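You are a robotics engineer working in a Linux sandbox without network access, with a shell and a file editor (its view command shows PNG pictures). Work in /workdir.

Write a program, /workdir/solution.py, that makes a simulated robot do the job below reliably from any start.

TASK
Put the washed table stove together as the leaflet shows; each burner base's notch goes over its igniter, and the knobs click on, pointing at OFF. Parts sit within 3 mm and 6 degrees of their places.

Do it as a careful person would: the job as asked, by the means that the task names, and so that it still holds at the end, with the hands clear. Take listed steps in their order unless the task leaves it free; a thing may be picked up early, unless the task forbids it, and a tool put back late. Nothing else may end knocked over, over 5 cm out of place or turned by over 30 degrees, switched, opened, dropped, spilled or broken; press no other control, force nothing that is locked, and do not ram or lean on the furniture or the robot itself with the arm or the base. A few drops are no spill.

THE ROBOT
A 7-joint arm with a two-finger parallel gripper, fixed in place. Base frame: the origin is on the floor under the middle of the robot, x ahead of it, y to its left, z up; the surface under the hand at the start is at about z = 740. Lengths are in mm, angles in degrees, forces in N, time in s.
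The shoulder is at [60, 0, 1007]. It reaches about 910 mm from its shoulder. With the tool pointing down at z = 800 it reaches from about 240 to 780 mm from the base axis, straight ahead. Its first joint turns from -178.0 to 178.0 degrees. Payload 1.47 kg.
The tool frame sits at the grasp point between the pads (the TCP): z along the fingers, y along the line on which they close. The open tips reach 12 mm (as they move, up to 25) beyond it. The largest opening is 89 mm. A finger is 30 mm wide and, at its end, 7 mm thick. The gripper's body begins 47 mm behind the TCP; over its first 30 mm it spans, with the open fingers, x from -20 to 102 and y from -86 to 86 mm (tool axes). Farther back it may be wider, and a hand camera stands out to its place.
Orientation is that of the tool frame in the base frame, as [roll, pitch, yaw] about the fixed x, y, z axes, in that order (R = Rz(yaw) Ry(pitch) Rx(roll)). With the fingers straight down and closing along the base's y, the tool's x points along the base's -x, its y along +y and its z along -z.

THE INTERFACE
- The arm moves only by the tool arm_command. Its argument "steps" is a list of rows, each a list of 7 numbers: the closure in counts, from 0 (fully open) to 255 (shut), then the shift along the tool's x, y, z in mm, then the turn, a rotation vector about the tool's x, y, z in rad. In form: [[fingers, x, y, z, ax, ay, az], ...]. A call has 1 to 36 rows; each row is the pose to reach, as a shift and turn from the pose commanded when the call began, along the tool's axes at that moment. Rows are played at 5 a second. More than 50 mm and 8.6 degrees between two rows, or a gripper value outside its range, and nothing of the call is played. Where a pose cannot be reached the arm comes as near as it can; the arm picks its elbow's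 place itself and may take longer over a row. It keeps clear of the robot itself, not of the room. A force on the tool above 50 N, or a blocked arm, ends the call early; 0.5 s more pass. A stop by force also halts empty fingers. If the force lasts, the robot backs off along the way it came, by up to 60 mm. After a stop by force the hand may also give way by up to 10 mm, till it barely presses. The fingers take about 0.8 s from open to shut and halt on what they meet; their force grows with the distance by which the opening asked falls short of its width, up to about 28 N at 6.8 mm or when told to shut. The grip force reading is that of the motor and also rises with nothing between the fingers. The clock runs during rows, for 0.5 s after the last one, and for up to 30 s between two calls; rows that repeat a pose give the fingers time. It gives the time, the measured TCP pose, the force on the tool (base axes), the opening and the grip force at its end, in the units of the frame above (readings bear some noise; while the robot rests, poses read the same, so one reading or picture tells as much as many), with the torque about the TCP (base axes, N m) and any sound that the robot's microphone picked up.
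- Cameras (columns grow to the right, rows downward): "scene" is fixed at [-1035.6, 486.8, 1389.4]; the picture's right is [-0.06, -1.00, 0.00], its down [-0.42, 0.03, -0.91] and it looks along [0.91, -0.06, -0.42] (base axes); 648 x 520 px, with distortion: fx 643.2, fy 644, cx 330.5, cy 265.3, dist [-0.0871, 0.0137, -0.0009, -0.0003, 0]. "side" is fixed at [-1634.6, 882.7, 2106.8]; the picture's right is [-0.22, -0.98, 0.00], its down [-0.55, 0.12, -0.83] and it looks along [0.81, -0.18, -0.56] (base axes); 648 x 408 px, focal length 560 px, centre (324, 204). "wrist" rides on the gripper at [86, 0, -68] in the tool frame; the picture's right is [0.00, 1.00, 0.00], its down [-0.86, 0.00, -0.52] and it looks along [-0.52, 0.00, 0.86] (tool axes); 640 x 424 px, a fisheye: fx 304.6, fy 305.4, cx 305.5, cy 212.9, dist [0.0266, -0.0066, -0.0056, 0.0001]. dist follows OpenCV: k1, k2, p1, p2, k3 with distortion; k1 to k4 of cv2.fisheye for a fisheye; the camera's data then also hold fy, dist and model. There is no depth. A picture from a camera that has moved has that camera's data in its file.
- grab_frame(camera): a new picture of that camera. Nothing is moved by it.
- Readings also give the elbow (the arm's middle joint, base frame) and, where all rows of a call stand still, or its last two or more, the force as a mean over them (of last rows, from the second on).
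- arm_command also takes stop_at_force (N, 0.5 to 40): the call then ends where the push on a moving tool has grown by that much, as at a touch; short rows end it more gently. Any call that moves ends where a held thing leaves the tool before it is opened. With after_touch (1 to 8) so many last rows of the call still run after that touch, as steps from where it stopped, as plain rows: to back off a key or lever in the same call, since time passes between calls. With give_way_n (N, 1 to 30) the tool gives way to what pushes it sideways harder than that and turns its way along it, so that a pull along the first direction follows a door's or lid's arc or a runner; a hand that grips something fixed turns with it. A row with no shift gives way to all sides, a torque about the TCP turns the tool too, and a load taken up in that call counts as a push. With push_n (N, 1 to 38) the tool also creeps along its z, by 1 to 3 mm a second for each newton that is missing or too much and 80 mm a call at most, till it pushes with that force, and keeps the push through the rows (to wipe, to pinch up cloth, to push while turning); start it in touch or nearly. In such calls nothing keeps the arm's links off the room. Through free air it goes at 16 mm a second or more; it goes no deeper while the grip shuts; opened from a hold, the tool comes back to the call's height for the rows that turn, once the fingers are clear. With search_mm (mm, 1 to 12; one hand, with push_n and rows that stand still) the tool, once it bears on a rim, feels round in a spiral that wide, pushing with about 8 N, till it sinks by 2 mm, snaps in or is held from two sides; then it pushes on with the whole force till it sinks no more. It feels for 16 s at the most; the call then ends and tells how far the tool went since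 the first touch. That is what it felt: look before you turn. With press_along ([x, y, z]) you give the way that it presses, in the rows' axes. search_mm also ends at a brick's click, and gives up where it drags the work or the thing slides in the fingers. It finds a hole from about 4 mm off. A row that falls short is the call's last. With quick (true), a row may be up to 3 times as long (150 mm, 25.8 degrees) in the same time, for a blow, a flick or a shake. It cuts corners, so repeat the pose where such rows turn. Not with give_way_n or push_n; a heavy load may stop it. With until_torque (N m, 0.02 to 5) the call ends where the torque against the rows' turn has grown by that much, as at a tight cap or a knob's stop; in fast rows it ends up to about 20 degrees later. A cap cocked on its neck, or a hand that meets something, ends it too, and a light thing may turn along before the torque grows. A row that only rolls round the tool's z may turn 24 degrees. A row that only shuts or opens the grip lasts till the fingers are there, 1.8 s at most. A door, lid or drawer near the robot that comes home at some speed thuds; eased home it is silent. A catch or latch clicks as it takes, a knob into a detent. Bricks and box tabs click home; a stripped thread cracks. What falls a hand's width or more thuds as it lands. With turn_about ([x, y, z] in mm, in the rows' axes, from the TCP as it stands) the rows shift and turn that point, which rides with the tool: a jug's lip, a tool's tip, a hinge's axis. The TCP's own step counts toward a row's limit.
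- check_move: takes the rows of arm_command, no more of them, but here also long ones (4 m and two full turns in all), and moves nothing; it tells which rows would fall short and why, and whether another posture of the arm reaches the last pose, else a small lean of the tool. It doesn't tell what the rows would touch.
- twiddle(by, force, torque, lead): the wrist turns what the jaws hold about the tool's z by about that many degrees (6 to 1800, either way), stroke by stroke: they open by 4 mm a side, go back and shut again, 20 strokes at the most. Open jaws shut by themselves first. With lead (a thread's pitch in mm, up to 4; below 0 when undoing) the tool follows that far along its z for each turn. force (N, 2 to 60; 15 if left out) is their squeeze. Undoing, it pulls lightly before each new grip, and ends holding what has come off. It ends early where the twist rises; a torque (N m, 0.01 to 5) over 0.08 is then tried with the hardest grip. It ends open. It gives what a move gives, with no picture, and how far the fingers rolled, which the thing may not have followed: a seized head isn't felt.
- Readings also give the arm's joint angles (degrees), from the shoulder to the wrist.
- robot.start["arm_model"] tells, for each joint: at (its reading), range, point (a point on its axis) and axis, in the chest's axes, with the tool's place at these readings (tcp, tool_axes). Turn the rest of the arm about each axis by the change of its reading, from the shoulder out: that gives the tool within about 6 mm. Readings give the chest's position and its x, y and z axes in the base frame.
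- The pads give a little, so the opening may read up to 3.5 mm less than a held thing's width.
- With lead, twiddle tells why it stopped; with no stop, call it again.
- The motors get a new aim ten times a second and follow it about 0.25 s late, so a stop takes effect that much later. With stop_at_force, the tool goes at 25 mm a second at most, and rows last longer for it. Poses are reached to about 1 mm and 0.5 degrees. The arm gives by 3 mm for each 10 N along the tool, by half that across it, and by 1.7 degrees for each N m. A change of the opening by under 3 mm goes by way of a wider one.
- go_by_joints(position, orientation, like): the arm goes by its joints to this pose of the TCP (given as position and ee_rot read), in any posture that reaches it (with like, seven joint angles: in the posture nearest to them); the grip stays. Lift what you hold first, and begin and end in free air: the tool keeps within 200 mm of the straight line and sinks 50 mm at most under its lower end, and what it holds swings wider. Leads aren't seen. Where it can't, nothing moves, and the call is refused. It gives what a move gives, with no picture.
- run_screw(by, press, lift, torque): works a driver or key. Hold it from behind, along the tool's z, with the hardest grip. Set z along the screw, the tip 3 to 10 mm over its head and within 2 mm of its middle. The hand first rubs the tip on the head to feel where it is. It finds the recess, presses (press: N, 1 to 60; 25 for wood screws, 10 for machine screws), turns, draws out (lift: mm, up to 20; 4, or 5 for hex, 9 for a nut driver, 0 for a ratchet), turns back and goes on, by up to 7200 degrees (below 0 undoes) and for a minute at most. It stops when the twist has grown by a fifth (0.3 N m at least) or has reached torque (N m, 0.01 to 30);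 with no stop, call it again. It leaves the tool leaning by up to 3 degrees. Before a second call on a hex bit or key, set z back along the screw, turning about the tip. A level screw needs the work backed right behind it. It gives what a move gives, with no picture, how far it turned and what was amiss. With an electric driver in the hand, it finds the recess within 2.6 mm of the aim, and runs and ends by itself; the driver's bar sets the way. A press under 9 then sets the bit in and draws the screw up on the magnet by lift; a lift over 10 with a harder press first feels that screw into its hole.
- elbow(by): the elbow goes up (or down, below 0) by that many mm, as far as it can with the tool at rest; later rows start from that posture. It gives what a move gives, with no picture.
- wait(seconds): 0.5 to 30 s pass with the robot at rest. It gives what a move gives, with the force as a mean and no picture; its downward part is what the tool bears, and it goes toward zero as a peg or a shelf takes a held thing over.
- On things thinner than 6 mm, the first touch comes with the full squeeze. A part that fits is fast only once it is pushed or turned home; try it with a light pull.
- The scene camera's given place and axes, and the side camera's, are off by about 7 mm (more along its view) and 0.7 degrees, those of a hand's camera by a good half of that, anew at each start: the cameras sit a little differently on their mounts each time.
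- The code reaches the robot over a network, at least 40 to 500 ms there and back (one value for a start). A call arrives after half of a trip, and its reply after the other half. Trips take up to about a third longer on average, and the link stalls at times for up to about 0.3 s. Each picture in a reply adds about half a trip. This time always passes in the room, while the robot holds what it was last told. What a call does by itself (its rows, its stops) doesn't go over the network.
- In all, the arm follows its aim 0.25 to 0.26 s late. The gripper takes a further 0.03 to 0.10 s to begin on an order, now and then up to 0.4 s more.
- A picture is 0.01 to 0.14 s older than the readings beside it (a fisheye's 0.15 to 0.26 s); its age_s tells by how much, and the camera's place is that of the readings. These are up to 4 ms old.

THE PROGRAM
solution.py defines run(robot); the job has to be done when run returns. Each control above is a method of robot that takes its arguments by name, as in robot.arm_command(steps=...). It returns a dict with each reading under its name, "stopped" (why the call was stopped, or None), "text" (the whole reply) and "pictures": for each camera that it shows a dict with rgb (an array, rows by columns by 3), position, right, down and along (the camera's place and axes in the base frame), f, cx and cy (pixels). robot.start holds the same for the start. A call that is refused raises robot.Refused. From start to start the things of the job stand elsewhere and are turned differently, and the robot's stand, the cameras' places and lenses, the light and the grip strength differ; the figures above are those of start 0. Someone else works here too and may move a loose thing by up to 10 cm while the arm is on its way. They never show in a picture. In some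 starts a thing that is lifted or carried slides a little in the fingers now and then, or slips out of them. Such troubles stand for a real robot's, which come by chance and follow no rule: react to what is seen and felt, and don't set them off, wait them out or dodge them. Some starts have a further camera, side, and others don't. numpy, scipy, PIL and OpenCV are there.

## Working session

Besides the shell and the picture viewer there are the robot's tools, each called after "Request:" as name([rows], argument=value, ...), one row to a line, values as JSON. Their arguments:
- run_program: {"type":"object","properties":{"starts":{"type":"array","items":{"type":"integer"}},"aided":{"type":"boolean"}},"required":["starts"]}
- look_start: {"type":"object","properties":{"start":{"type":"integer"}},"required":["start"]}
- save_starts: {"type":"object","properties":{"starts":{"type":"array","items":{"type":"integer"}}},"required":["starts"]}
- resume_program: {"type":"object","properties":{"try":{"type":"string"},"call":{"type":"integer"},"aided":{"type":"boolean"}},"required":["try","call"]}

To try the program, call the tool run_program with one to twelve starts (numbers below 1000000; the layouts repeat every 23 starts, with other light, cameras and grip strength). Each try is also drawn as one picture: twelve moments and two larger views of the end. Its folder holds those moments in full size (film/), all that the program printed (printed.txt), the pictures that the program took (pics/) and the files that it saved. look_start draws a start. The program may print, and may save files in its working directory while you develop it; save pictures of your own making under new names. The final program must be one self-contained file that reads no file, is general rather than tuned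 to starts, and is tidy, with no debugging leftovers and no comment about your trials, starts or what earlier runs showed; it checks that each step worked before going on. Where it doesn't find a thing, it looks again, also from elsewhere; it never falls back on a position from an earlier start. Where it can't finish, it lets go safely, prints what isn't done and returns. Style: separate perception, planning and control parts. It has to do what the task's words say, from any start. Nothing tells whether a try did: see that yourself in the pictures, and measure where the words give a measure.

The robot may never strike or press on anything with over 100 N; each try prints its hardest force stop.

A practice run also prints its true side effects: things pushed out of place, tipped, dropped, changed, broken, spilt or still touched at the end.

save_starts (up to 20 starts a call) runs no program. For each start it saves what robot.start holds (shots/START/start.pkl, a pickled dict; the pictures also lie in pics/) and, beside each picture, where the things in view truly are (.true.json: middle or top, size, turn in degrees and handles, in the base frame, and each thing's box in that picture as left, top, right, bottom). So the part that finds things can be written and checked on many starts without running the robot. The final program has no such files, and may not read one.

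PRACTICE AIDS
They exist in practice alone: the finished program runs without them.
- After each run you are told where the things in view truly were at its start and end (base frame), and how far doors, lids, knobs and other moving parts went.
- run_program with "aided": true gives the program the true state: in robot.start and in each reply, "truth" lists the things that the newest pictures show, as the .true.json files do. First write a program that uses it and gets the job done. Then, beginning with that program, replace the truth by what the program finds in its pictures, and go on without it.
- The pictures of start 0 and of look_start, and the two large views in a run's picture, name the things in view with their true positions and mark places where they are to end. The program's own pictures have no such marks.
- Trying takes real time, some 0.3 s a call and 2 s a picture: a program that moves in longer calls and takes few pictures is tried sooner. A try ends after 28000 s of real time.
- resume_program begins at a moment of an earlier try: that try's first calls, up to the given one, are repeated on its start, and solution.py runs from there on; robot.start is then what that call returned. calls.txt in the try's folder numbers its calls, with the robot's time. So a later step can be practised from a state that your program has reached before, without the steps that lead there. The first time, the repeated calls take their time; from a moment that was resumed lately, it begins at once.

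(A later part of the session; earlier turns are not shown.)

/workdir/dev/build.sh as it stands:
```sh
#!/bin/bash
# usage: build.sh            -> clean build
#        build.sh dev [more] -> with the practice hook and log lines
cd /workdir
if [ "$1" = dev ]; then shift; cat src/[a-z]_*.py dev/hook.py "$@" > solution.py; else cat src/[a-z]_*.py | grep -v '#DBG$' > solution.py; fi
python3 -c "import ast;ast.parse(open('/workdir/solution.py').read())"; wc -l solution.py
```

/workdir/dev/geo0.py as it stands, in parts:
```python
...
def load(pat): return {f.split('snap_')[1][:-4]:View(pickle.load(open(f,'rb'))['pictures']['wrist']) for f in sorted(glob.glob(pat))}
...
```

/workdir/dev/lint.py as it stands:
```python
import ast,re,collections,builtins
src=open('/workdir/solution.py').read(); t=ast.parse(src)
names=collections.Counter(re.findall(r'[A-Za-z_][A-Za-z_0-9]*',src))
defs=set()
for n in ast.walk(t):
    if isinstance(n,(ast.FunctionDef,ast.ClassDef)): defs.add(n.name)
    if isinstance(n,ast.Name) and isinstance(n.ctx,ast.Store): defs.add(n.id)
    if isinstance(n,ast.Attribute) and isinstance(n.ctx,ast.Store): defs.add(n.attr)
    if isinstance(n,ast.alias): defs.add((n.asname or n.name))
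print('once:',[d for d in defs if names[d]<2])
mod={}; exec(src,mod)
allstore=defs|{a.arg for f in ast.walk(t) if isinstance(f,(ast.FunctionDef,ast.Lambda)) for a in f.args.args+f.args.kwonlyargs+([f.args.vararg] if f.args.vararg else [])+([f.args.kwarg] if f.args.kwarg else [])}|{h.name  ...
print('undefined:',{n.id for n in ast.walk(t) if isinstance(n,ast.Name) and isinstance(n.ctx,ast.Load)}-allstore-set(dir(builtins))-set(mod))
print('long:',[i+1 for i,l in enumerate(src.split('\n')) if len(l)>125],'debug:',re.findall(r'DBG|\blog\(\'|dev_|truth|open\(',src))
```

Request:
run_program(starts=[2,8], aided=true)

```text
start 2: the program ran to its end; ended at 390 s after 179 calls; force stops 0; side effects: none; picture: runs/043_start2/film.png
truly, at the start (base frame, mm): table stove middle [283.0, 452.0, 783.0], turned -46.0 degrees; drip pan middle [-96.0, 660.0, 755.0], turned -178.0 degrees; large burner base middle [33.0, 594.0, 756.0], turned 21.0 degrees; large flame ring middle [139.0, 675.0, 754.0], turned -45.0 degrees; large burner cap middle [198.0, 734.0, 755.0], turned -45.0 degrees; wire grate middle [64.0, 800.0, 773.0], turned -45.0 degrees; drip pan middle [608.0, 88.0, 755.0], turned -10.0 degrees; small burner base middle [461.0, 255.0, 756.0], turned 108.0 degrees; small flame ring middle [619.0, 418.0, 746.0], turned 74.0 degrees; small burner cap middle [564.0, 368.0, 755.0], turned -45.0 degrees; wire grate middle [678.0, 281.0, 773.0], turned 143.0 degrees; gas knob middle [-34.0, 549.0, 757.0], turned 169.0 degrees; gas knob middle [408.0, 102.0, 757.0], turned 140.0 degrees; small burner board middle [544.0, 212.0, 744.0], turned -45.0 degrees
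truly, at the end (base frame, mm): table stove middle [282.0, 452.0, 783.0], turned -46.0 degrees; drip pan middle [-96.0, 660.0, 755.0], turned -178.0 degrees; large burner base middle [33.0, 594.0, 756.0], turned 21.0 degrees; large flame ring middle [139.0, 675.0, 754.0], turned -45.0 degrees; large burner cap middle [198.0, 734.0, 755.0], turned -45.0 degrees; wire grate middle [228.0, 536.0, 831.0], turned -46.0 degrees; drip pan middle [608.0, 88.0, 755.0], turned -10.0 degrees; small burner base middle [461.0, 255.0, 756.0], turned 108.0 degrees; small flame ring middle [619.0, 418.0, 746.0], turned 74.0 degrees; small burner cap middle [564.0, 368.0, 755.0], turned -45.0 degrees; wire grate middle [364.0, 394.0, 831.0], turned 134.0 degrees; gas knob middle [141.0, 453.0, 821.0], turned -47.0 degrees; gas knob middle [277.0, 311.0, 821.0], turned -46.0 degrees; table stove leaflet middle [488.0, 657.0, 873.0], turned -45.0 degrees; large burner board middle [42.0, 714.0, 744.0], turned -45.0 degrees; small burner board middle [544.0, 212.0, 744.0], turned -45.0 degrees
take wire grate (225, 180, 10, 0) width 6.7
  ok
take wire grate (135, 180, 30, -20) width 6.7
  ok
take wire grate (225, 180, 20, 20) width 6.7
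  ok
take wire grate (135, 180, 40, 0) width 6.7
  ok
take wire grate (45, 0, 30, 10) width 6.7
  ok
take wire grate (315, 0, 40, 0) width 6.7
  ok
take gas knob 36 width 34.0
  ok
take gas knob 10 width 12.0
  ok

start 8: the program ran to its end; ended at 362 s after 180 calls; force stops 0; side effects: none; picture: runs/043_start8/film.png
truly, at the start (base frame, mm): table stove middle [431.0, -403.0, 783.0], turned -135.0 degrees; drip pan middle [658.0, -1.0, 755.0], turned -12.0 degrees; large burner base middle [579.0, -184.0, 756.0], turned -160.0 degrees; large flame ring middle [399.0, -184.0, 746.0], turned 108.0 degrees; large burner cap middle [699.0, -304.0, 755.0], turned -135.0 degrees; wire grate middle [764.0, -170.0, 773.0], turned -135.0 degrees; drip pan middle [52.0, -613.0, 755.0], turned 8.0 degrees; small burner base middle [213.0, -551.0, 756.0], turned -110.0 degrees; small flame ring middle [273.0, -611.0, 754.0], turned -135.0 degrees; small burner cap middle [332.0, -670.0, 755.0], turned -135.0 degrees; wire grate middle [203.0, -825.0, 770.0], turned -6.0 degrees; gas knob middle [518.0, -88.0, 760.0], turned 65.0 degrees; gas knob middle [187.0, -489.0, 760.0], turned -133.0 degrees
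truly, at the end (base frame, mm): table stove middle [431.0, -403.0, 783.0], turned -135.0 degrees; drip pan middle [658.0, -1.0, 755.0], turned -12.0 degrees; large burner base middle [579.0, -184.0, 756.0], turned -160.0 degrees; large flame ring middle [399.0, -184.0, 746.0], turned 108.0 degrees; large burner cap middle [699.0, -304.0, 755.0], turned -135.0 degrees; wire grate middle [514.0, -348.0, 831.0], turned -45.0 degrees; drip pan middle [52.0, -613.0, 755.0], turned 8.0 degrees; small burner base middle [213.0, -551.0, 756.0], turned -110.0 degrees; small flame ring middle [273.0, -611.0, 754.0], turned -135.0 degrees; small burner cap middle [332.0, -670.0, 755.0], turned -135.0 degrees; wire grate middle [374.0, -485.0, 831.0], turned -45.0 degrees; gas knob middle [429.0, -262.0, 821.0], turned -135.0 degrees; gas knob middle [290.0, -400.0, 821.0], turned -135.0 degrees; table stove leaflet middle [654.0, -617.0, 873.0], turned -127.0 degrees; large burner board middle [679.0, -148.0, 744.0], turned -135.0 degrees; small burner board middle [177.0, -651.0, 744.0], turned -135.0 degrees
take wire grate (45, 180, 40, 20) width 6.7
  ok
take wire grate (45, 180, 30, -20) width 6.7
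  ok
take wire grate (45, 180, 20, 20) width 6.7
  ok
take wire grate (135, 180, 40, 0) width 6.7
  ok
take wire grate (225, 0, 30, 10) width 6.7
  ok
take wire grate (225, 0, 40, 0) width 6.7
  ok
take gas knob 36 width 34.0
  ok
take gas knob 36 width 34.0
  ok
```

```bash
cd /workdir; dev/build.sh; python3 dev/lint.py; md5sum solution.py; cp solution.py dev/solution_v4.py; diff dev/solution_v3.py solution.py | grep '^>' | cut -c1-150; cd dev; python3 -c "
import pickle; L=pickle.load(open('layouts.pkl','rb'))[2]; print([ (t['centre'],t['yaw']) for t in L.values() if 'leaflet' in t['name']])"; (timeout 500 python3 t15.py 0 0 > /tmp/b0.txt 2>&1 &) ; timeout 500 python3 t15.py 1 0 > /tmp/b1.txt 2>&1; sleep 20; cat /tmp/b0.txt /tmp/b1.txt
```

```text
2058 solution.py
once: ['run']
undefined: set()
long: [] debug: []
b0c0f28efaa44d09c9766739195802c5  solution.py
>         propped = seen.kind.radius * np.sin(np.radians(tilt_of(seen.pose))) * self.over_stove(seen.middle, seen.kind.radius)
>         return y > -260 and -20 < z + STOVE_HEIGHT < 30 + propped and not on_leaflet
>     fits = [fit_outline(stove_marks(scene), guess, [view], (4, 4, 0.02, 0.02, 0.02, 2), (4,) + FINE) for guess in guesses
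>             if apart(guess, scene.stove) < 110 and abs(wrap(bearing(guess[:3, 1]) - scene.back)) < 45]
>     fits = [fit for fit in fits if fit.support > 0.72 and fit.seen > 0.7]
>     if not fits:
>         return None
>     return max(fits, key=lambda fit: fit.support - 0.02 * min(apart(fit.pose, scene.stove), 5)).pose
>     """A view redrawn as a map of the plane at the height z of a frame, and the edges' directions in it."""
>     def __init__(self, view, frame, half, z):
>         self.points = grid(steps, steps, z)
>         pixels = view.project(apply(frame, self.points))
> def first_guesses(kinds, view, floor, half):
>     """Poses, standing on the plane of the frame `floor`, at which the kinds' main edges show."""
>     chart = Chart(view, floor, half, 11)
>             charts = [Chart(view, floor, half, z) for z in (3, PRONG_HEIGHT)]
>                 yield kind, floor @ shift(*chart.points[peak][:2]) @ spin(Z * yaws[scores[:, peak[0], peak[1]].argmax()])
>             yield kind, floor @ shift(*chart.points[peak][:2])
> def spot_parts(kinds, view, floor, half, white):
>     """The parts of these kinds that one view shows within a square round the origin of the frame `floor`."""
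>     for kind, pose in first_guesses(kinds, view, floor, half):
>     floor = shift(*middle[:2], scene.table + 5)
>     parts = spot_parts(list(filter(scene.still_loose, KINDS)), view, floor, half, scene.white)
>     for z in (3, 14, 26) if kind.radius < 40 else (5,):
>         parts += spot_parts([kind], view, shift(*scene.at(0, -26, z)), 215, scene.white)
> def parts_leaning(scene, view, kind):
>     """The pans or grates that lean from the table onto one of the stove's sides or back corners, or its back."""
>     rests = ((200, -26, 0, 90), (200, 40, -12, 66), (200, 40, -6, 42), (100, 94, 0, 0))
>     tilts = {PAN: (22, 33, 44), GRATE: (24,)}.get(kind, ())
>     parts = []
>     for (x, y, z, turn), side, tilt in itertools.product(rests, (-1, 1), tilts):
>         floor = scene.stove @ level_pose((side * x, y, z), 90 - side * turn) @ spin(tilt * Y) @ shift(0.4 * kind.radius)
>         if apart(floor, view.camera) < 250:
>             parts += spot_parts([kind], view, floor, 90 + kind.radius, scene.white)
>     return distinct([part for part in parts if scene.could_be_loose(part) and scene.over_stove(part.middle, kind.radius)
>                      and tilt_of(part.pose) > 12 and part.support > 0.7])
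> 
> 
>     near = spot_parts([part.kind], view, shift(*part.middle[:2], part.pose[2, 3]), part.kind.radius + 45, white)
>     return level_pose(point, yaw) @ spin(roll * X) @ spin(-lean * Y) @ TOOL_DOWN
> LAST_RESORT = 8.0
> 
> def upright_grasps(width, low, high, yaws, plays, leans=(0, 10, -10, 20, -20, 28, 36, 44), easy=28):
>     """Grasps on two opposite sides of a part, with the pads reaching from its height `low` up.
> 
>     The more the hand leans, the less of the pads bears; beyond `easy` it is a last resort."""
>         along, slant = -np.clip(lean / 3, -11, 11), np.radians(abs(lean))
>         yield Grasp(hand, width, play, 0.08 * abs(lean) + 0.1 * (plays[0] - play) + LAST_RESORT * (abs(lean) > easy))
>         pinches = list(upright_grasps(5, PAN_LIP, kind.height, (90, -90), (10,), (0, 8, -8, 16), easy=8))
>         rolls = (0, 10, -10, 20, -20)
>                       0.06 * np.hypot(lean, roll) + (turn == 0) + LAST_RESORT * (lean > 20))
>                 for yaw, turn, lean, roll in itertools.product((45, 135, 225, 315), (180, 0), rolls + (30, 40), rolls)]
>             self.note_parts(parts_on_table(self.scene, view) + parts_leaning(self.scene, view, wanted), wanted)
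>                 found = parts_on_table(scene, view, point, 150 + kind.radius) + parts_leaning(scene, view, kind)
[([488.0, 657.0, 873.0], -45.0)]
0 20 17s margin-1:cap1(263,212 t0 r771) path-2
```

Request:
run_program(starts=[460,461,462,463,464,465,466,467,468,469,470,471])

```text
start 460: the program ran to its end; ended at 570 s after 276 calls; force stops 0; side effects: none; picture: runs/044_start460/film.png
truly, at the start (base frame, mm): table stove middle [297.0, 466.0, 783.0], turned -45.0 degrees; drip pan middle [-122.0, 671.0, 755.0], turned -167.0 degrees; large burner base middle [22.0, 627.0, 756.0], turned -156.0 degrees; large flame ring middle [136.0, 667.0, 754.0], turned -44.0 degrees; large burner cap middle [195.0, 727.0, 755.0], turned -44.0 degrees; wire grate middle [60.0, 792.0, 773.0], turned -44.0 degrees; drip pan middle [494.0, 127.0, 755.0], turned 51.0 degrees; small burner base middle [447.0, 244.0, 756.0], turned -22.0 degrees; small flame ring middle [656.0, 383.0, 746.0], turned -93.0 degrees; small burner cap middle [528.0, 283.0, 755.0], turned -135.0 degrees; wire grate middle [632.0, 223.0, 773.0], turned -47.0 degrees; gas knob middle [78.0, 446.0, 752.0], turned -161.0 degrees; gas knob middle [388.0, 189.0, 760.0], turned -77.0 degrees; large burner board middle [39.0, 706.0, 744.0], turned -44.0 degrees
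truly, at the end (base frame, mm): table stove middle [297.0, 466.0, 783.0], turned -45.0 degrees; drip pan middle [241.0, 548.0, 813.0], turned 164.0 degrees; large burner base middle [240.0, 548.0, 820.0], turned -44.0 degrees; large flame ring middle [240.0, 549.0, 829.0], turned -91.0 degrees; large burner cap middle [240.0, 550.0, 836.0], turned -60.0 degrees; wire grate middle [241.0, 548.0, 831.0], turned -45.0 degrees; drip pan middle [378.0, 411.0, 813.0], turned 81.0 degrees; small burner base middle [379.0, 410.0, 820.0], turned -45.0 degrees; small flame ring middle [380.0, 411.0, 829.0], turned -78.0 degrees; small burner cap middle [380.0, 411.0, 836.0], turned -60.0 degrees; wire grate middle [379.0, 410.0, 831.0], turned 45.0 degrees; gas knob middle [156.0, 464.0, 821.0], turned -45.0 degrees; gas knob middle [294.0, 325.0, 821.0], turned -45.0 degrees; table stove leaflet middle [536.0, 663.0, 873.0], turned -39.0 degrees; large burner board middle [39.0, 706.0, 744.0], turned -44.0 degrees; small burner board middle [545.0, 204.0, 744.0], turned -47.0 degrees
The stove is put together.

start 461: the program ran to its end; ended at 604 s after 286 calls; force stops 0; side effects: none; picture: runs/044_start461/film.png
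truly, at the start (base frame, mm): table stove middle [367.0, 396.0, 783.0], turned -45.0 degrees; drip pan middle [-10.0, 564.0, 755.0], turned 48.0 degrees; large burner base middle [146.0, 536.0, 756.0], turned -69.0 degrees; large flame ring middle [205.0, 597.0, 754.0], turned -44.0 degrees; large burner cap middle [264.0, 657.0, 755.0], turned -44.0 degrees; wire grate middle [130.0, 722.0, 773.0], turned -44.0 degrees; drip pan middle [551.0, 13.0, 755.0], turned -120.0 degrees; small burner base middle [512.0, 166.0, 756.0], turned -20.0 degrees; small flame ring middle [600.0, 276.0, 754.0], turned 97.0 degrees; small burner cap middle [726.0, 345.0, 747.0], turned 45.0 degrees; wire grate middle [787.0, 148.0, 771.0], turned -71.0 degrees; gas knob middle [73.0, 472.0, 760.0], turned 142.0 degrees; gas knob middle [291.0, 230.0, 752.0], turned -74.0 degrees; table stove leaflet middle [593.0, 609.0, 873.0], turned -32.0 degrees
truly, at the end (base frame, mm): table stove middle [367.0, 396.0, 783.0], turned -45.0 degrees; drip pan middle [311.0, 479.0, 813.0], turned 18.0 degrees; large burner base middle [310.0, 478.0, 820.0], turned -44.0 degrees; large flame ring middle [311.0, 479.0, 829.0], turned -90.0 degrees; large burner cap middle [311.0, 479.0, 836.0], turned -59.0 degrees; wire grate middle [311.0, 479.0, 831.0], turned -45.0 degrees; drip pan middle [450.0, 340.0, 813.0], turned -76.0 degrees; small burner base middle [449.0, 339.0, 820.0], turned -45.0 degrees; small flame ring middle [450.0, 340.0, 829.0], turned 157.0 degrees; small burner cap middle [451.0, 340.0, 836.0], turned 60.0 degrees; wire grate middle [448.0, 340.0, 831.0], turned -45.0 degrees; gas knob middle [226.0, 393.0, 821.0], turned -45.0 degrees; gas knob middle [365.0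, 255.0, 821.0], turned -45.0 degrees; table stove leaflet middle [593.0, 609.0, 873.0], turned -32.0 degrees; large burner board middle [109.0, 636.0, 744.0], turned -44.0 degrees; small burner board middle [612.0, 129.0, 744.0], turned -45.0 degrees
The stove is put together.

start 462: the program ran to its end; ended at 537 s after 291 calls; force stops 0; side effects: none; picture: runs/044_start462/film.png
truly, at the start (base frame, mm): table stove middle [283.0, 452.0, 783.0], turned -46.0 degrees; drip pan middle [-96.0, 660.0, 755.0], turned -178.0 degrees; large burner base middle [33.0, 594.0, 756.0], turned 21.0 degrees; large flame ring middle [139.0, 675.0, 754.0], turned -45.0 degrees; large burner cap middle [198.0, 734.0, 755.0], turned -45.0 degrees; wire grate middle [64.0, 800.0, 773.0], turned -45.0 degrees; drip pan middle [608.0, 88.0, 755.0], turned -10.0 degrees; small burner base middle [461.0, 255.0, 756.0], turned 108.0 degrees; small flame ring middle [619.0, 418.0, 746.0], turned 74.0 degrees; small burner cap middle [564.0, 368.0, 755.0], turned -45.0 degrees; wire grate middle [678.0, 281.0, 773.0], turned 143.0 degrees; gas knob middle [-34.0, 549.0, 757.0], turned 169.0 degrees; gas knob middle [408.0, 102.0, 757.0], turned 140.0 degrees; small burner board middle [544.0, 212.0, 744.0], turned -45.0 degrees
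truly, at the end (base frame, mm): table stove middle [282.0, 452.0, 783.0], turned -46.0 degrees; drip pan middle [227.0, 536.0, 813.0], turned 151.0 degrees; large burner base middle [228.0, 536.0, 820.0], turned -47.0 degrees; large flame ring middle [228.0, 536.0, 829.0], turned -76.0 degrees; large burner cap middle [229.0, 536.0, 836.0], turned -46.0 degrees; wire grate middle [229.0, 537.0, 831.0], turned -136.0 degrees; drip pan middle [364.0, 395.0, 813.0], turned 39.0 degrees; small burner base middle [363.0, 394.0, 820.0], turned -46.0 degrees; small flame ring middle [363.0, 394.0, 829.0], turned -138.0 degrees; small burner cap middle [364.0, 395.0, 836.0], turned -31.0 degrees; wire grate middle [363.0, 394.0, 831.0], turned -136.0 degrees; gas knob middle [141.0, 453.0, 821.0], turned -46.0 degrees; gas knob middle [277.0, 311.0, 821.0], turned -46.0 degrees; table stove leaflet middle [488.0, 657.0, 873.0], turned -45.0 degrees; large burner board middle [43.0, 714.0, 744.0], turned -45.0 degrees; small burner board middle [545.0, 212.0, 744.0], turned -45.0 degrees
Trouble with the right drip pan: it was not seen again where it had been.
The stove is put together.

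start 463: the program ran to its end; ended at 480 s after 275 calls; force stops 0; side effects: none; picture: runs/044_start463/film.png
truly, at the start (base frame, mm): table stove middle [289.0, 461.0, 783.0], turned -44.0 degrees; drip pan middle [-91.0, 670.0, 755.0], turned -102.0 degrees; large burner base middle [78.0, 614.0, 756.0], turned -70.0 degrees; large flame ring middle [139.0, 675.0, 754.0], turned -45.0 degrees; large burner cap middle [198.0, 734.0, 755.0], turned -45.0 degrees; wire grate middle [64.0, 800.0, 773.0], turned -45.0 degrees; drip pan middle [506.0, 117.0, 755.0], turned -45.0 degrees; small flame ring middle [540.0, 279.0, 754.0], turned -73.0 degrees; small burner cap middle [611.0, 361.0, 755.0], turned 123.0 degrees; wire grate middle [677.0, 201.0, 773.0], turned -60.0 degrees; gas knob middle [-13.0, 553.0, 760.0], turned -136.0 degrees; gas knob middle [371.0, 198.0, 760.0], turned -142.0 degrees; large burner board middle [42.0, 714.0, 744.0], turned -45.0 degrees
truly, at the end (base frame, mm): table stove middle [289.0, 461.0, 783.0], turned -44.0 degrees; drip pan middle [232.0, 543.0, 813.0], turned -131.0 degrees; large burner base middle [231.0, 543.0, 820.0], turned -44.0 degrees; large flame ring middle [232.0, 544.0, 829.0], turned -89.0 degrees; large burner cap middle [232.0, 544.0, 836.0], turned -59.0 degrees; wire grate middle [233.0, 543.0, 831.0], turned -44.0 degrees; drip pan middle [373.0, 406.0, 813.0], turned 1.0 degrees; small burner base middle [372.0, 406.0, 820.0], turned -44.0 degrees; small flame ring middle [372.0, 406.0, 829.0], turned -27.0 degrees; small burner cap middle [373.0, 406.0, 836.0], turned 139.0 degrees; wire grate middle [373.0, 406.0, 831.0], turned 45.0 degrees; gas knob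 middle [148.0, 457.0, 821.0], turned -45.0 degrees; gas knob middle [288.0, 320.0, 821.0], turned -45.0 degrees; table stove leaflet middle [540.0, 662.0, 873.0], turned -53.0 degrees; large burner board middle [42.0, 714.0, 744.0], turned -45.0 degrees; small burner board middle [544.0, 212.0, 744.0], turned -45.0 degrees
The stove is put together.

start 464: the program ran to its end; ended at 521 s after 280 calls; force stops 0; side effects: none; picture: runs/044_start464/film.png
truly, at the start (base frame, mm): table stove middle [540.0, 170.0, 783.0], turned -90.0 degrees; drip pan middle [441.0, 565.0, 755.0], turned -90.0 degrees; large burner base middle [490.0, 429.0, 756.0], turned -115.0 degrees; large flame ring middle [575.0, 429.0, 754.0], turned -90.0 degrees; large burner cap middle [659.0, 429.0, 755.0], turned -90.0 degrees; wire grate middle [611.0, 570.0, 773.0], turned -90.0 degrees; drip pan middle [391.0, -227.0, 755.0], turned 58.0 degrees; small burner base middle [512.0, -103.0, 756.0], turned 92.0 degrees; small flame ring middle [368.0, 79.0, 746.0], turned 73.0 degrees; small burner cap middle [659.0, -89.0, 755.0], turned -90.0 degrees; wire grate middle [684.0, -254.0, 772.0], turned 151.0 degrees; gas knob middle [376.0, 458.0, 760.0], turned -122.0 degrees; gas knob middle [360.0, -42.0, 752.0], turned -128.0 degrees; large burner board middle [535.0, 525.0, 744.0], turned -90.0 degrees
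truly, at the end (base frame, mm): table stove middle [539.0, 170.0, 783.0], turned -90.0 degrees; drip pan middle [558.0, 267.0, 813.0], turned -120.0 degrees; large burner base middle [557.0, 268.0, 820.0], turned -90.0 degrees; large flame ring middle [557.0, 268.0, 829.0], turned -140.0 degrees; large burner cap middle [557.0, 268.0, 836.0], turned -106.0 degrees; wire grate middle [558.0, 267.0, 831.0], turned 180.0 degrees; drip pan middle [558.0, 73.0, 813.0], turned 103.0 degrees; small burner base middle [558.0, 72.0, 820.0], turned -89.0 degrees; small flame ring middle [558.0, 72.0, 829.0], turned -99.0 degrees; small burner cap middle [557.0, 72.0, 836.0], turned -60.0 degrees; wire grate middle [557.0, 72.0, 831.0], turned -180.0 degrees; gas knob middle [438.0, 268.0, 821.0], turned -90.0 degrees; gas knob middle [438.0, 72.0, 821.0], turned -90.0 degrees; table stove leaflet middle [835.0, 119.0, 873.0], turned -84.0 degrees; large burner board middle [535.0, 525.0, 744.0], turned -90.0 degrees; small burner board middle [535.0, -185.0, 744.0], turned -90.0 degrees
The stove is put together.

start 465: the program ran to its end; ended at 541 s after 282 calls; force stops 0; side effects: none; picture: runs/044_start465/film.png
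truly, at the start (base frame, mm): table stove middle [367.0, 396.0, 783.0], turned -45.0 degrees; drip pan middle [-19.0, 583.0, 755.0], turned -144.0 degrees; large burner base middle [131.0, 555.0, 756.0], turned -148.0 degrees; large flame ring middle [209.0, 604.0, 754.0], turned -45.0 degrees; large burner cap middle [269.0, 663.0, 755.0], turned -45.0 degrees; wire grate middle [135.0, 729.0, 773.0], turned -45.0 degrees; drip pan middle [645.0, 67.0, 755.0], turned -31.0 degrees; small burner base middle [527.0, 161.0, 756.0], turned 66.0 degrees; small flame ring middle [304.0, 214.0, 746.0], turned 131.0 degrees; small burner cap middle [624.0, 292.0, 755.0], turned -43.0 degrees; wire grate middle [752.0, 257.0, 771.0], turned -135.0 degrees; gas knob middle [42.0, 488.0, 760.0], turned 128.0 degrees; gas knob middle [486.0, 65.0, 760.0], turned -81.0 degrees; small burner board middle [611.0, 136.0, 744.0], turned -43.0 degrees
truly, at the end (base frame, mm): table stove middle [367.0, 396.0, 783.0], turned -45.0 degrees; drip pan middle [312.0, 477.0, 813.0], turned -175.0 degrees; large burner base middle [311.0, 478.0, 820.0], turned -45.0 degrees; large flame ring middle [311.0, 479.0, 829.0], turned -91.0 degrees; large burner cap middle [312.0, 479.0, 836.0], turned -46.0 degrees; wire grate middle [310.0, 478.0, 831.0], turned -45.0 degrees; drip pan middle [450.0, 339.0, 813.0], turned -1.0 degrees; small burner base middle [450.0, 339.0, 820.0], turned -44.0 degrees; small flame ring middle [450.0, 339.0, 829.0], turned 100.0 degrees; small burner cap middle [450.0, 339.0, 836.0], turned 3.0 degrees; wire grate middle [450.0, 340.0, 831.0], turned -135.0 degrees; gas knob middle [226.0, 393.0, 821.0], turned -45.0 degrees; gas knob middle [365.0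, 254.0, 821.0], turned -45.0 degrees; table stove leaflet middle [596.0, 589.0, 873.0], turned -43.0 degrees; large burner board middle [113.0, 643.0, 744.0], turned -45.0 degrees; small burner board middle [611.0, 136.0, 744.0], turned -43.0 degrees
The stove is put together.

start 466: the program ran to its end; ended at 502 s after 285 calls; force stops 0; side effects: none; picture: runs/044_start466/film.png
truly, at the start (base frame, mm): table stove middle [358.0, 383.0, 783.0], turned -44.0 degrees; drip pan middle [-11.0, 586.0, 755.0], turned 97.0 degrees; large burner base middle [149.0, 544.0, 756.0], turned -70.0 degrees; large flame ring middle [209.0, 604.0, 754.0], turned -45.0 degrees; large burner cap middle [269.0, 663.0, 755.0], turned -45.0 degrees; wire grate middle [135.0, 729.0, 773.0], turned -45.0 degrees; drip pan middle [574.0, 18.0, 755.0], turned 50.0 degrees; small burner base middle [513.0, 174.0, 756.0], turned -20.0 degrees; small flame ring middle [605.0, 208.0, 754.0], turned -9.0 degrees; small burner cap middle [644.0, 264.0, 755.0], turned 46.0 degrees; wire grate middle [770.0, 118.0, 772.0], turned -116.0 degrees; gas knob middle [59.0, 479.0, 760.0], turned 155.0 degrees; gas knob middle [457.0, 117.0, 760.0], turned -75.0 degrees; table stove leaflet middle [611.0, 587.0, 873.0], turned -39.0 degrees; small burner board middle [613.0, 138.0, 744.0], turned -45.0 degrees
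truly, at the end (base frame, mm): table stove middle [358.0, 383.0, 783.0], turned -44.0 degrees; drip pan middle [300.0, 465.0, 813.0], turned 68.0 degrees; large burner base middle [300.0, 464.0, 820.0], turned -44.0 degrees; large flame ring middle [299.0, 465.0, 829.0], turned -89.0 degrees; large burner cap middle [300.0, 465.0, 836.0], turned -60.0 degrees; wire grate middle [300.0, 466.0, 831.0], turned -44.0 degrees; drip pan middle [441.0, 329.0, 813.0], turned 81.0 degrees; small burner base middle [441.0, 328.0, 820.0], turned -44.0 degrees; small flame ring middle [441.0, 328.0, 829.0], turned 7.0 degrees; small burner cap middle [441.0, 328.0, 836.0], turned 63.0 degrees; wire grate middle [442.0, 329.0, 831.0], turned -134.0 degrees; gas knob middle [217.0, 379.0, 821.0], turned -44.0 degrees; gas knob middle [358.0, 242.0, 821.0], turned -44.0 degrees; table stove leaflet middle [611.0, 587.0, 873.0], turned -39.0 degrees; small burner board middle [613.0, 138.0, 744.0], turned -45.0 degrees; large burner board middle [113.0, 643.0, 744.0], turned -45.0 degrees
The stove is put together.

start 467: the program ran to its end; ended at 655 s after 287 calls; force stops 0; side effects: none; picture: runs/044_start467/film.png
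truly, at the start (base frame, mm): table stove middle [540.0, 170.0, 783.0], turned -90.0 degrees; drip pan middle [396.0, 594.0, 755.0], turned 1.0 degrees; large burner base middle [490.0, 429.0, 756.0], turned -115.0 degrees; large flame ring middle [575.0, 429.0, 754.0], turned -90.0 degrees; large burner cap middle [659.0, 429.0, 755.0], turned -90.0 degrees; wire grate middle [611.0, 570.0, 773.0], turned -90.0 degrees; drip pan middle [425.0, -246.0, 755.0], turned -173.0 degrees; small burner base middle [525.0, -86.0, 756.0], turned -156.0 degrees; small flame ring middle [348.0, 164.0, 746.0], turned -45.0 degrees; small burner cap middle [760.0, -135.0, 747.0], turned 51.0 degrees; wire grate middle [602.0, -315.0, 773.0], turned 18.0 degrees; gas knob middle [355.0, 429.0, 752.0], turned -31.0 degrees; gas knob middle [401.0, -133.0, 760.0], turned -16.0 degrees; small burner board middle [525.0, -182.0, 744.0], turned -90.0 degrees
truly, at the end (base frame, mm): table stove middle [540.0, 170.0, 783.0], turned -90.0 degrees; drip pan middle [559.0, 268.0, 813.0], turned -30.0 degrees; large burner base middle [558.0, 268.0, 820.0], turned -90.0 degrees; large flame ring middle [559.0, 268.0, 829.0], turned -136.0 degrees; large burner cap middle [558.0, 269.0, 836.0], turned -105.0 degrees; wire grate middle [558.0, 269.0, 831.0], turned -90.0 degrees; drip pan middle [559.0, 72.0, 813.0], turned -128.0 degrees; small burner base middle [558.0, 72.0, 820.0], turned -90.0 degrees; small flame ring middle [558.0, 72.0, 829.0], turned -15.0 degrees; small burner cap middle [558.0, 72.0, 836.0], turned 156.0 degrees; wire grate middle [559.0, 72.0, 831.0], turned 90.0 degrees; gas knob middle [438.0, 268.0, 821.0], turned -90.0 degrees; gas knob middle [438.0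, 72.0, 821.0], turned -90.0 degrees; table stove leaflet middle [849.0, 133.0, 873.0], turned -90.0 degrees; small burner board middle [525.0, -182.0, 744.0], turned -90.0 degrees; large burner board middle [535.0, 525.0, 744.0], turned -90.0 degrees
The stove is put together.

start 468: the program ran to its end; ended at 498 s after 282 calls; force stops 0; side effects: none; picture: runs/044_start468/film.png
truly, at the start (base frame, mm): table stove middle [431.0, -403.0, 783.0], turned -135.0 degrees; drip pan middle [658.0, -1.0, 755.0], turned -12.0 degrees; large burner base middle [579.0, -184.0, 756.0], turned -160.0 degrees; large flame ring middle [399.0, -184.0, 746.0], turned 108.0 degrees; large burner cap middle [699.0, -304.0, 755.0], turned -135.0 degrees; wire grate middle [764.0, -170.0, 773.0], turned -135.0 degrees; drip pan middle [52.0, -613.0, 755.0], turned 8.0 degrees; small burner base middle [213.0, -551.0, 756.0], turned -110.0 degrees; small flame ring middle [273.0, -611.0, 754.0], turned -135.0 degrees; small burner cap middle [332.0, -670.0, 755.0], turned -135.0 degrees; wire grate middle [203.0, -825.0, 770.0], turned -6.0 degrees; gas knob middle [518.0, -88.0, 760.0], turned 65.0 degrees; gas knob middle [187.0, -489.0, 760.0], turned -133.0 degrees; large burner board middle [679.0, -148.0, 744.0], turned -135.0 degrees
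truly, at the end (base frame, mm): table stove middle [431.0, -403.0, 783.0], turned -135.0 degrees; drip pan middle [513.0, -347.0, 813.0], turned -40.0 degrees; large burner base middle [513.0, -347.0, 820.0], turned -135.0 degrees; large flame ring middle [513.0, -347.0, 829.0], turned 137.0 degrees; large burner cap middle [513.0, -346.0, 836.0], turned -150.0 degrees; wire grate middle [514.0, -346.0, 831.0], turned -135.0 degrees; drip pan middle [374.0, -485.0, 813.0], turned 38.0 degrees; small burner base middle [375.0, -486.0, 820.0], turned -135.0 degrees; small flame ring middle [375.0, -485.0, 829.0], turned -74.0 degrees; small burner cap middle [374.0, -484.0, 836.0], turned -105.0 degrees; wire grate middle [376.0, -486.0, 831.0], turned -46.0 degrees; gas knob middle [428.0, -262.0, 821.0], turned -134.0 degrees; gas knob middle [290.0, -400.0, 821.0], turned -134.0 degrees; table stove leaflet middle [654.0, -617.0, 873.0], turned -127.0 degrees; large burner board middle [679.0, -148.0, 744.0], turned -135.0 degrees; small burner board middle [177.0, -651.0, 744.0], turned -135.0 degrees
The stove is put together.

start 469: the program ran to its end; ended at 529 s after 281 calls; force stops 0; side effects: none; picture: runs/044_start469/film.png
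truly, at the start (base frame, mm): table stove middle [367.0, 396.0, 783.0], turned -45.0 degrees; drip pan middle [-13.0, 570.0, 755.0], turned -17.0 degrees; large burner base middle [149.0, 544.0, 756.0], turned -70.0 degrees; large flame ring middle [209.0, 604.0, 754.0], turned -45.0 degrees; large burner cap middle [269.0, 663.0, 755.0], turned -45.0 degrees; wire grate middle [135.0, 729.0, 773.0], turned -45.0 degrees; drip pan middle [598.0, -37.0, 755.0], turned -73.0 degrees; small burner base middle [524.0, 196.0, 756.0], turned -20.0 degrees; small flame ring middle [706.0, 330.0, 746.0], turned -165.0 degrees; small burner cap middle [635.0, 297.0, 755.0], turned -45.0 degrees; wire grate middle [779.0, 158.0, 771.0], turned 168.0 degrees; gas knob middle [124.0, 392.0, 752.0], turned 75.0 degrees; gas knob middle [472.0, 93.0, 760.0], turned -16.0 degrees; large burner board middle [113.0, 643.0, 744.0], turned -45.0 degrees
truly, at the end (base frame, mm): table stove middle [367.0, 396.0, 783.0], turned -45.0 degrees; drip pan middle [312.0, 479.0, 813.0], turned -47.0 degrees; large burner base middle [310.0, 478.0, 820.0], turned -46.0 degrees; large flame ring middle [311.0, 479.0, 829.0], turned -91.0 degrees; large burner cap middle [312.0, 479.0, 836.0], turned -60.0 degrees; wire grate middle [311.0, 479.0, 831.0], turned -45.0 degrees; drip pan middle [450.0, 340.0, 813.0], turned -24.0 degrees; small burner base middle [449.0, 340.0, 820.0], turned -45.0 degrees; small flame ring middle [450.0, 340.0, 829.0], turned 179.0 degrees; small burner cap middle [450.0, 340.0, 836.0], turned -30.0 degrees; wire grate middle [449.0, 339.0, 831.0], turned 135.0 degrees; gas knob middle [226.0, 393.0, 821.0], turned -46.0 degrees; gas knob middle [365.0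, 255.0, 821.0], turned -46.0 degrees; table stove leaflet middle [572.0, 595.0, 873.0], turned -44.0 degrees; small burner board middle [615.0, 141.0, 744.0], turned -45.0 degrees; large burner board middle [113.0, 643.0, 744.0], turned -45.0 degrees
The stove is put together.

start 470: the program ran to its end; ended at 536 s after 281 calls; force stops 0; side effects: none; picture: runs/044_start470/film.png
truly, at the start (base frame, mm): table stove middle [540.0, 20.0, 783.0], turned -90.0 degrees; drip pan middle [397.0, 432.0, 755.0], turned 91.0 degrees; large burner base middle [450.0, 284.0, 756.0], turned 65.0 degrees; large flame ring middle [575.0, 279.0, 754.0], turned -90.0 degrees; large burner cap middle [659.0, 279.0, 755.0], turned -90.0 degrees; wire grate middle [611.0, 420.0, 773.0], turned -90.0 degrees; drip pan middle [410.0, -367.0, 755.0], turned -35.0 degrees; small burner base middle [482.0, -240.0, 756.0], turned -139.0 degrees; small flame ring middle [360.0, -107.0, 746.0], turned -89.0 degrees; small burner cap middle [762.0, -236.0, 747.0], turned -147.0 degrees; wire grate middle [644.0, -473.0, 771.0], turned -129.0 degrees; gas knob middle [360.0, 217.0, 752.0], turned -106.0 degrees; gas knob middle [380.0, -238.0, 760.0], turned -137.0 degrees; small burner board middle [535.0, -335.0, 744.0], turned -90.0 degrees
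truly, at the end (base frame, mm): table stove middle [539.0, 20.0, 783.0], turned -90.0 degrees; drip pan middle [558.0, 118.0, 813.0], turned 47.0 degrees; large burner base middle [557.0, 118.0, 820.0], turned -90.0 degrees; large flame ring middle [558.0, 118.0, 829.0], turned -151.0 degrees; large burner cap middle [558.0, 118.0, 836.0], turned -105.0 degrees; wire grate middle [557.0, 118.0, 831.0], turned -90.0 degrees; drip pan middle [557.0, -78.0, 813.0], turned 10.0 degrees; small burner base middle [557.0, -78.0, 820.0], turned -90.0 degrees; small flame ring middle [558.0, -78.0, 829.0], turned 76.0 degrees; small burner cap middle [558.0, -78.0, 836.0], turned -27.0 degrees; wire grate middle [559.0, -78.0, 831.0], turned -91.0 degrees; gas knob middle [438.0, 118.0, 821.0], turned -90.0 degrees; gas knob middle [438.0, -78.0, 821.0], turned -90.0 degrees; table stove leaflet middle [821.0, 26.0, 873.0], turned -87.0 degrees; small burner board middle [535.0, -335.0, 744.0], turned -90.0 degrees; large burner board middle [535.0, 375.0, 744.0], turned -90.0 degrees
The stove is put together.

start 471: the program ran to its end; ended at 593 s after 301 calls; force stops 0; side effects: none; picture: runs/044_start471/film.png
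truly, at the start (base frame, mm): table stove middle [332.0, 431.0, 783.0], turned -45.0 degrees; drip pan middle [-70.0, 627.0, 755.0], turned -154.0 degrees; large burner base middle [114.0, 579.0, 756.0], turned -70.0 degrees; large flame ring middle [174.0, 639.0, 754.0], turned -45.0 degrees; large burner cap middle [233.0, 699.0, 755.0], turned -45.0 degrees; wire grate middle [100.0, 764.0, 773.0], turned -45.0 degrees; drip pan middle [580.0, -4.0, 755.0], turned -19.0 degrees; small burner base middle [472.0, 164.0, 756.0], turned 152.0 degrees; small flame ring middle [295.0, 215.0, 746.0], turned 135.0 degrees; small burner cap middle [654.0, 395.0, 747.0], turned 129.0 degrees; wire grate middle [689.0, 211.0, 773.0], turned 15.0 degrees; gas knob middle [34.0, 472.0, 756.0], turned -41.0 degrees; gas knob middle [391.0, 124.0, 757.0], turned 19.0 degrees; small burner board middle [580.0, 177.0, 744.0], turned -45.0 degrees
truly, at the end (base frame, mm): table stove middle [332.0, 431.0, 783.0], turned -45.0 degrees; drip pan middle [275.0, 513.0, 813.0], turned 176.0 degrees; large burner base middle [275.0, 512.0, 820.0], turned -45.0 degrees; large flame ring middle [276.0, 512.0, 829.0], turned -75.0 degrees; large burner cap middle [275.0, 512.0, 836.0], turned -60.0 degrees; wire grate middle [275.0, 513.0, 831.0], turned 45.0 degrees; drip pan middle [414.0, 375.0, 813.0], turned 26.0 degrees; small burner base middle [414.0, 374.0, 820.0], turned -45.0 degrees; small flame ring middle [413.0, 374.0, 829.0], turned -15.0 degrees; small burner cap middle [413.0, 374.0, 836.0], turned -126.0 degrees; wire grate middle [414.0, 375.0, 831.0], turned 45.0 degrees; gas knob middle [191.0, 428.0, 821.0], turned -45.0 degrees; gas knob middle [330.0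, 290.0, 821.0], turned -45.0 degrees; table stove leaflet middle [523.0, 622.0, 873.0], turned -45.0 degrees; small burner board middle [580.0, 177.0, 744.0], turned -45.0 degrees; large burner board middle [78.0, 679.0, 744.0], turned -45.0 degrees
Trouble with the right small flame ring: the arm was stopped in row 7: the held thing left the tool; the commanded pose is now the measured one.
The stove is put together.
```

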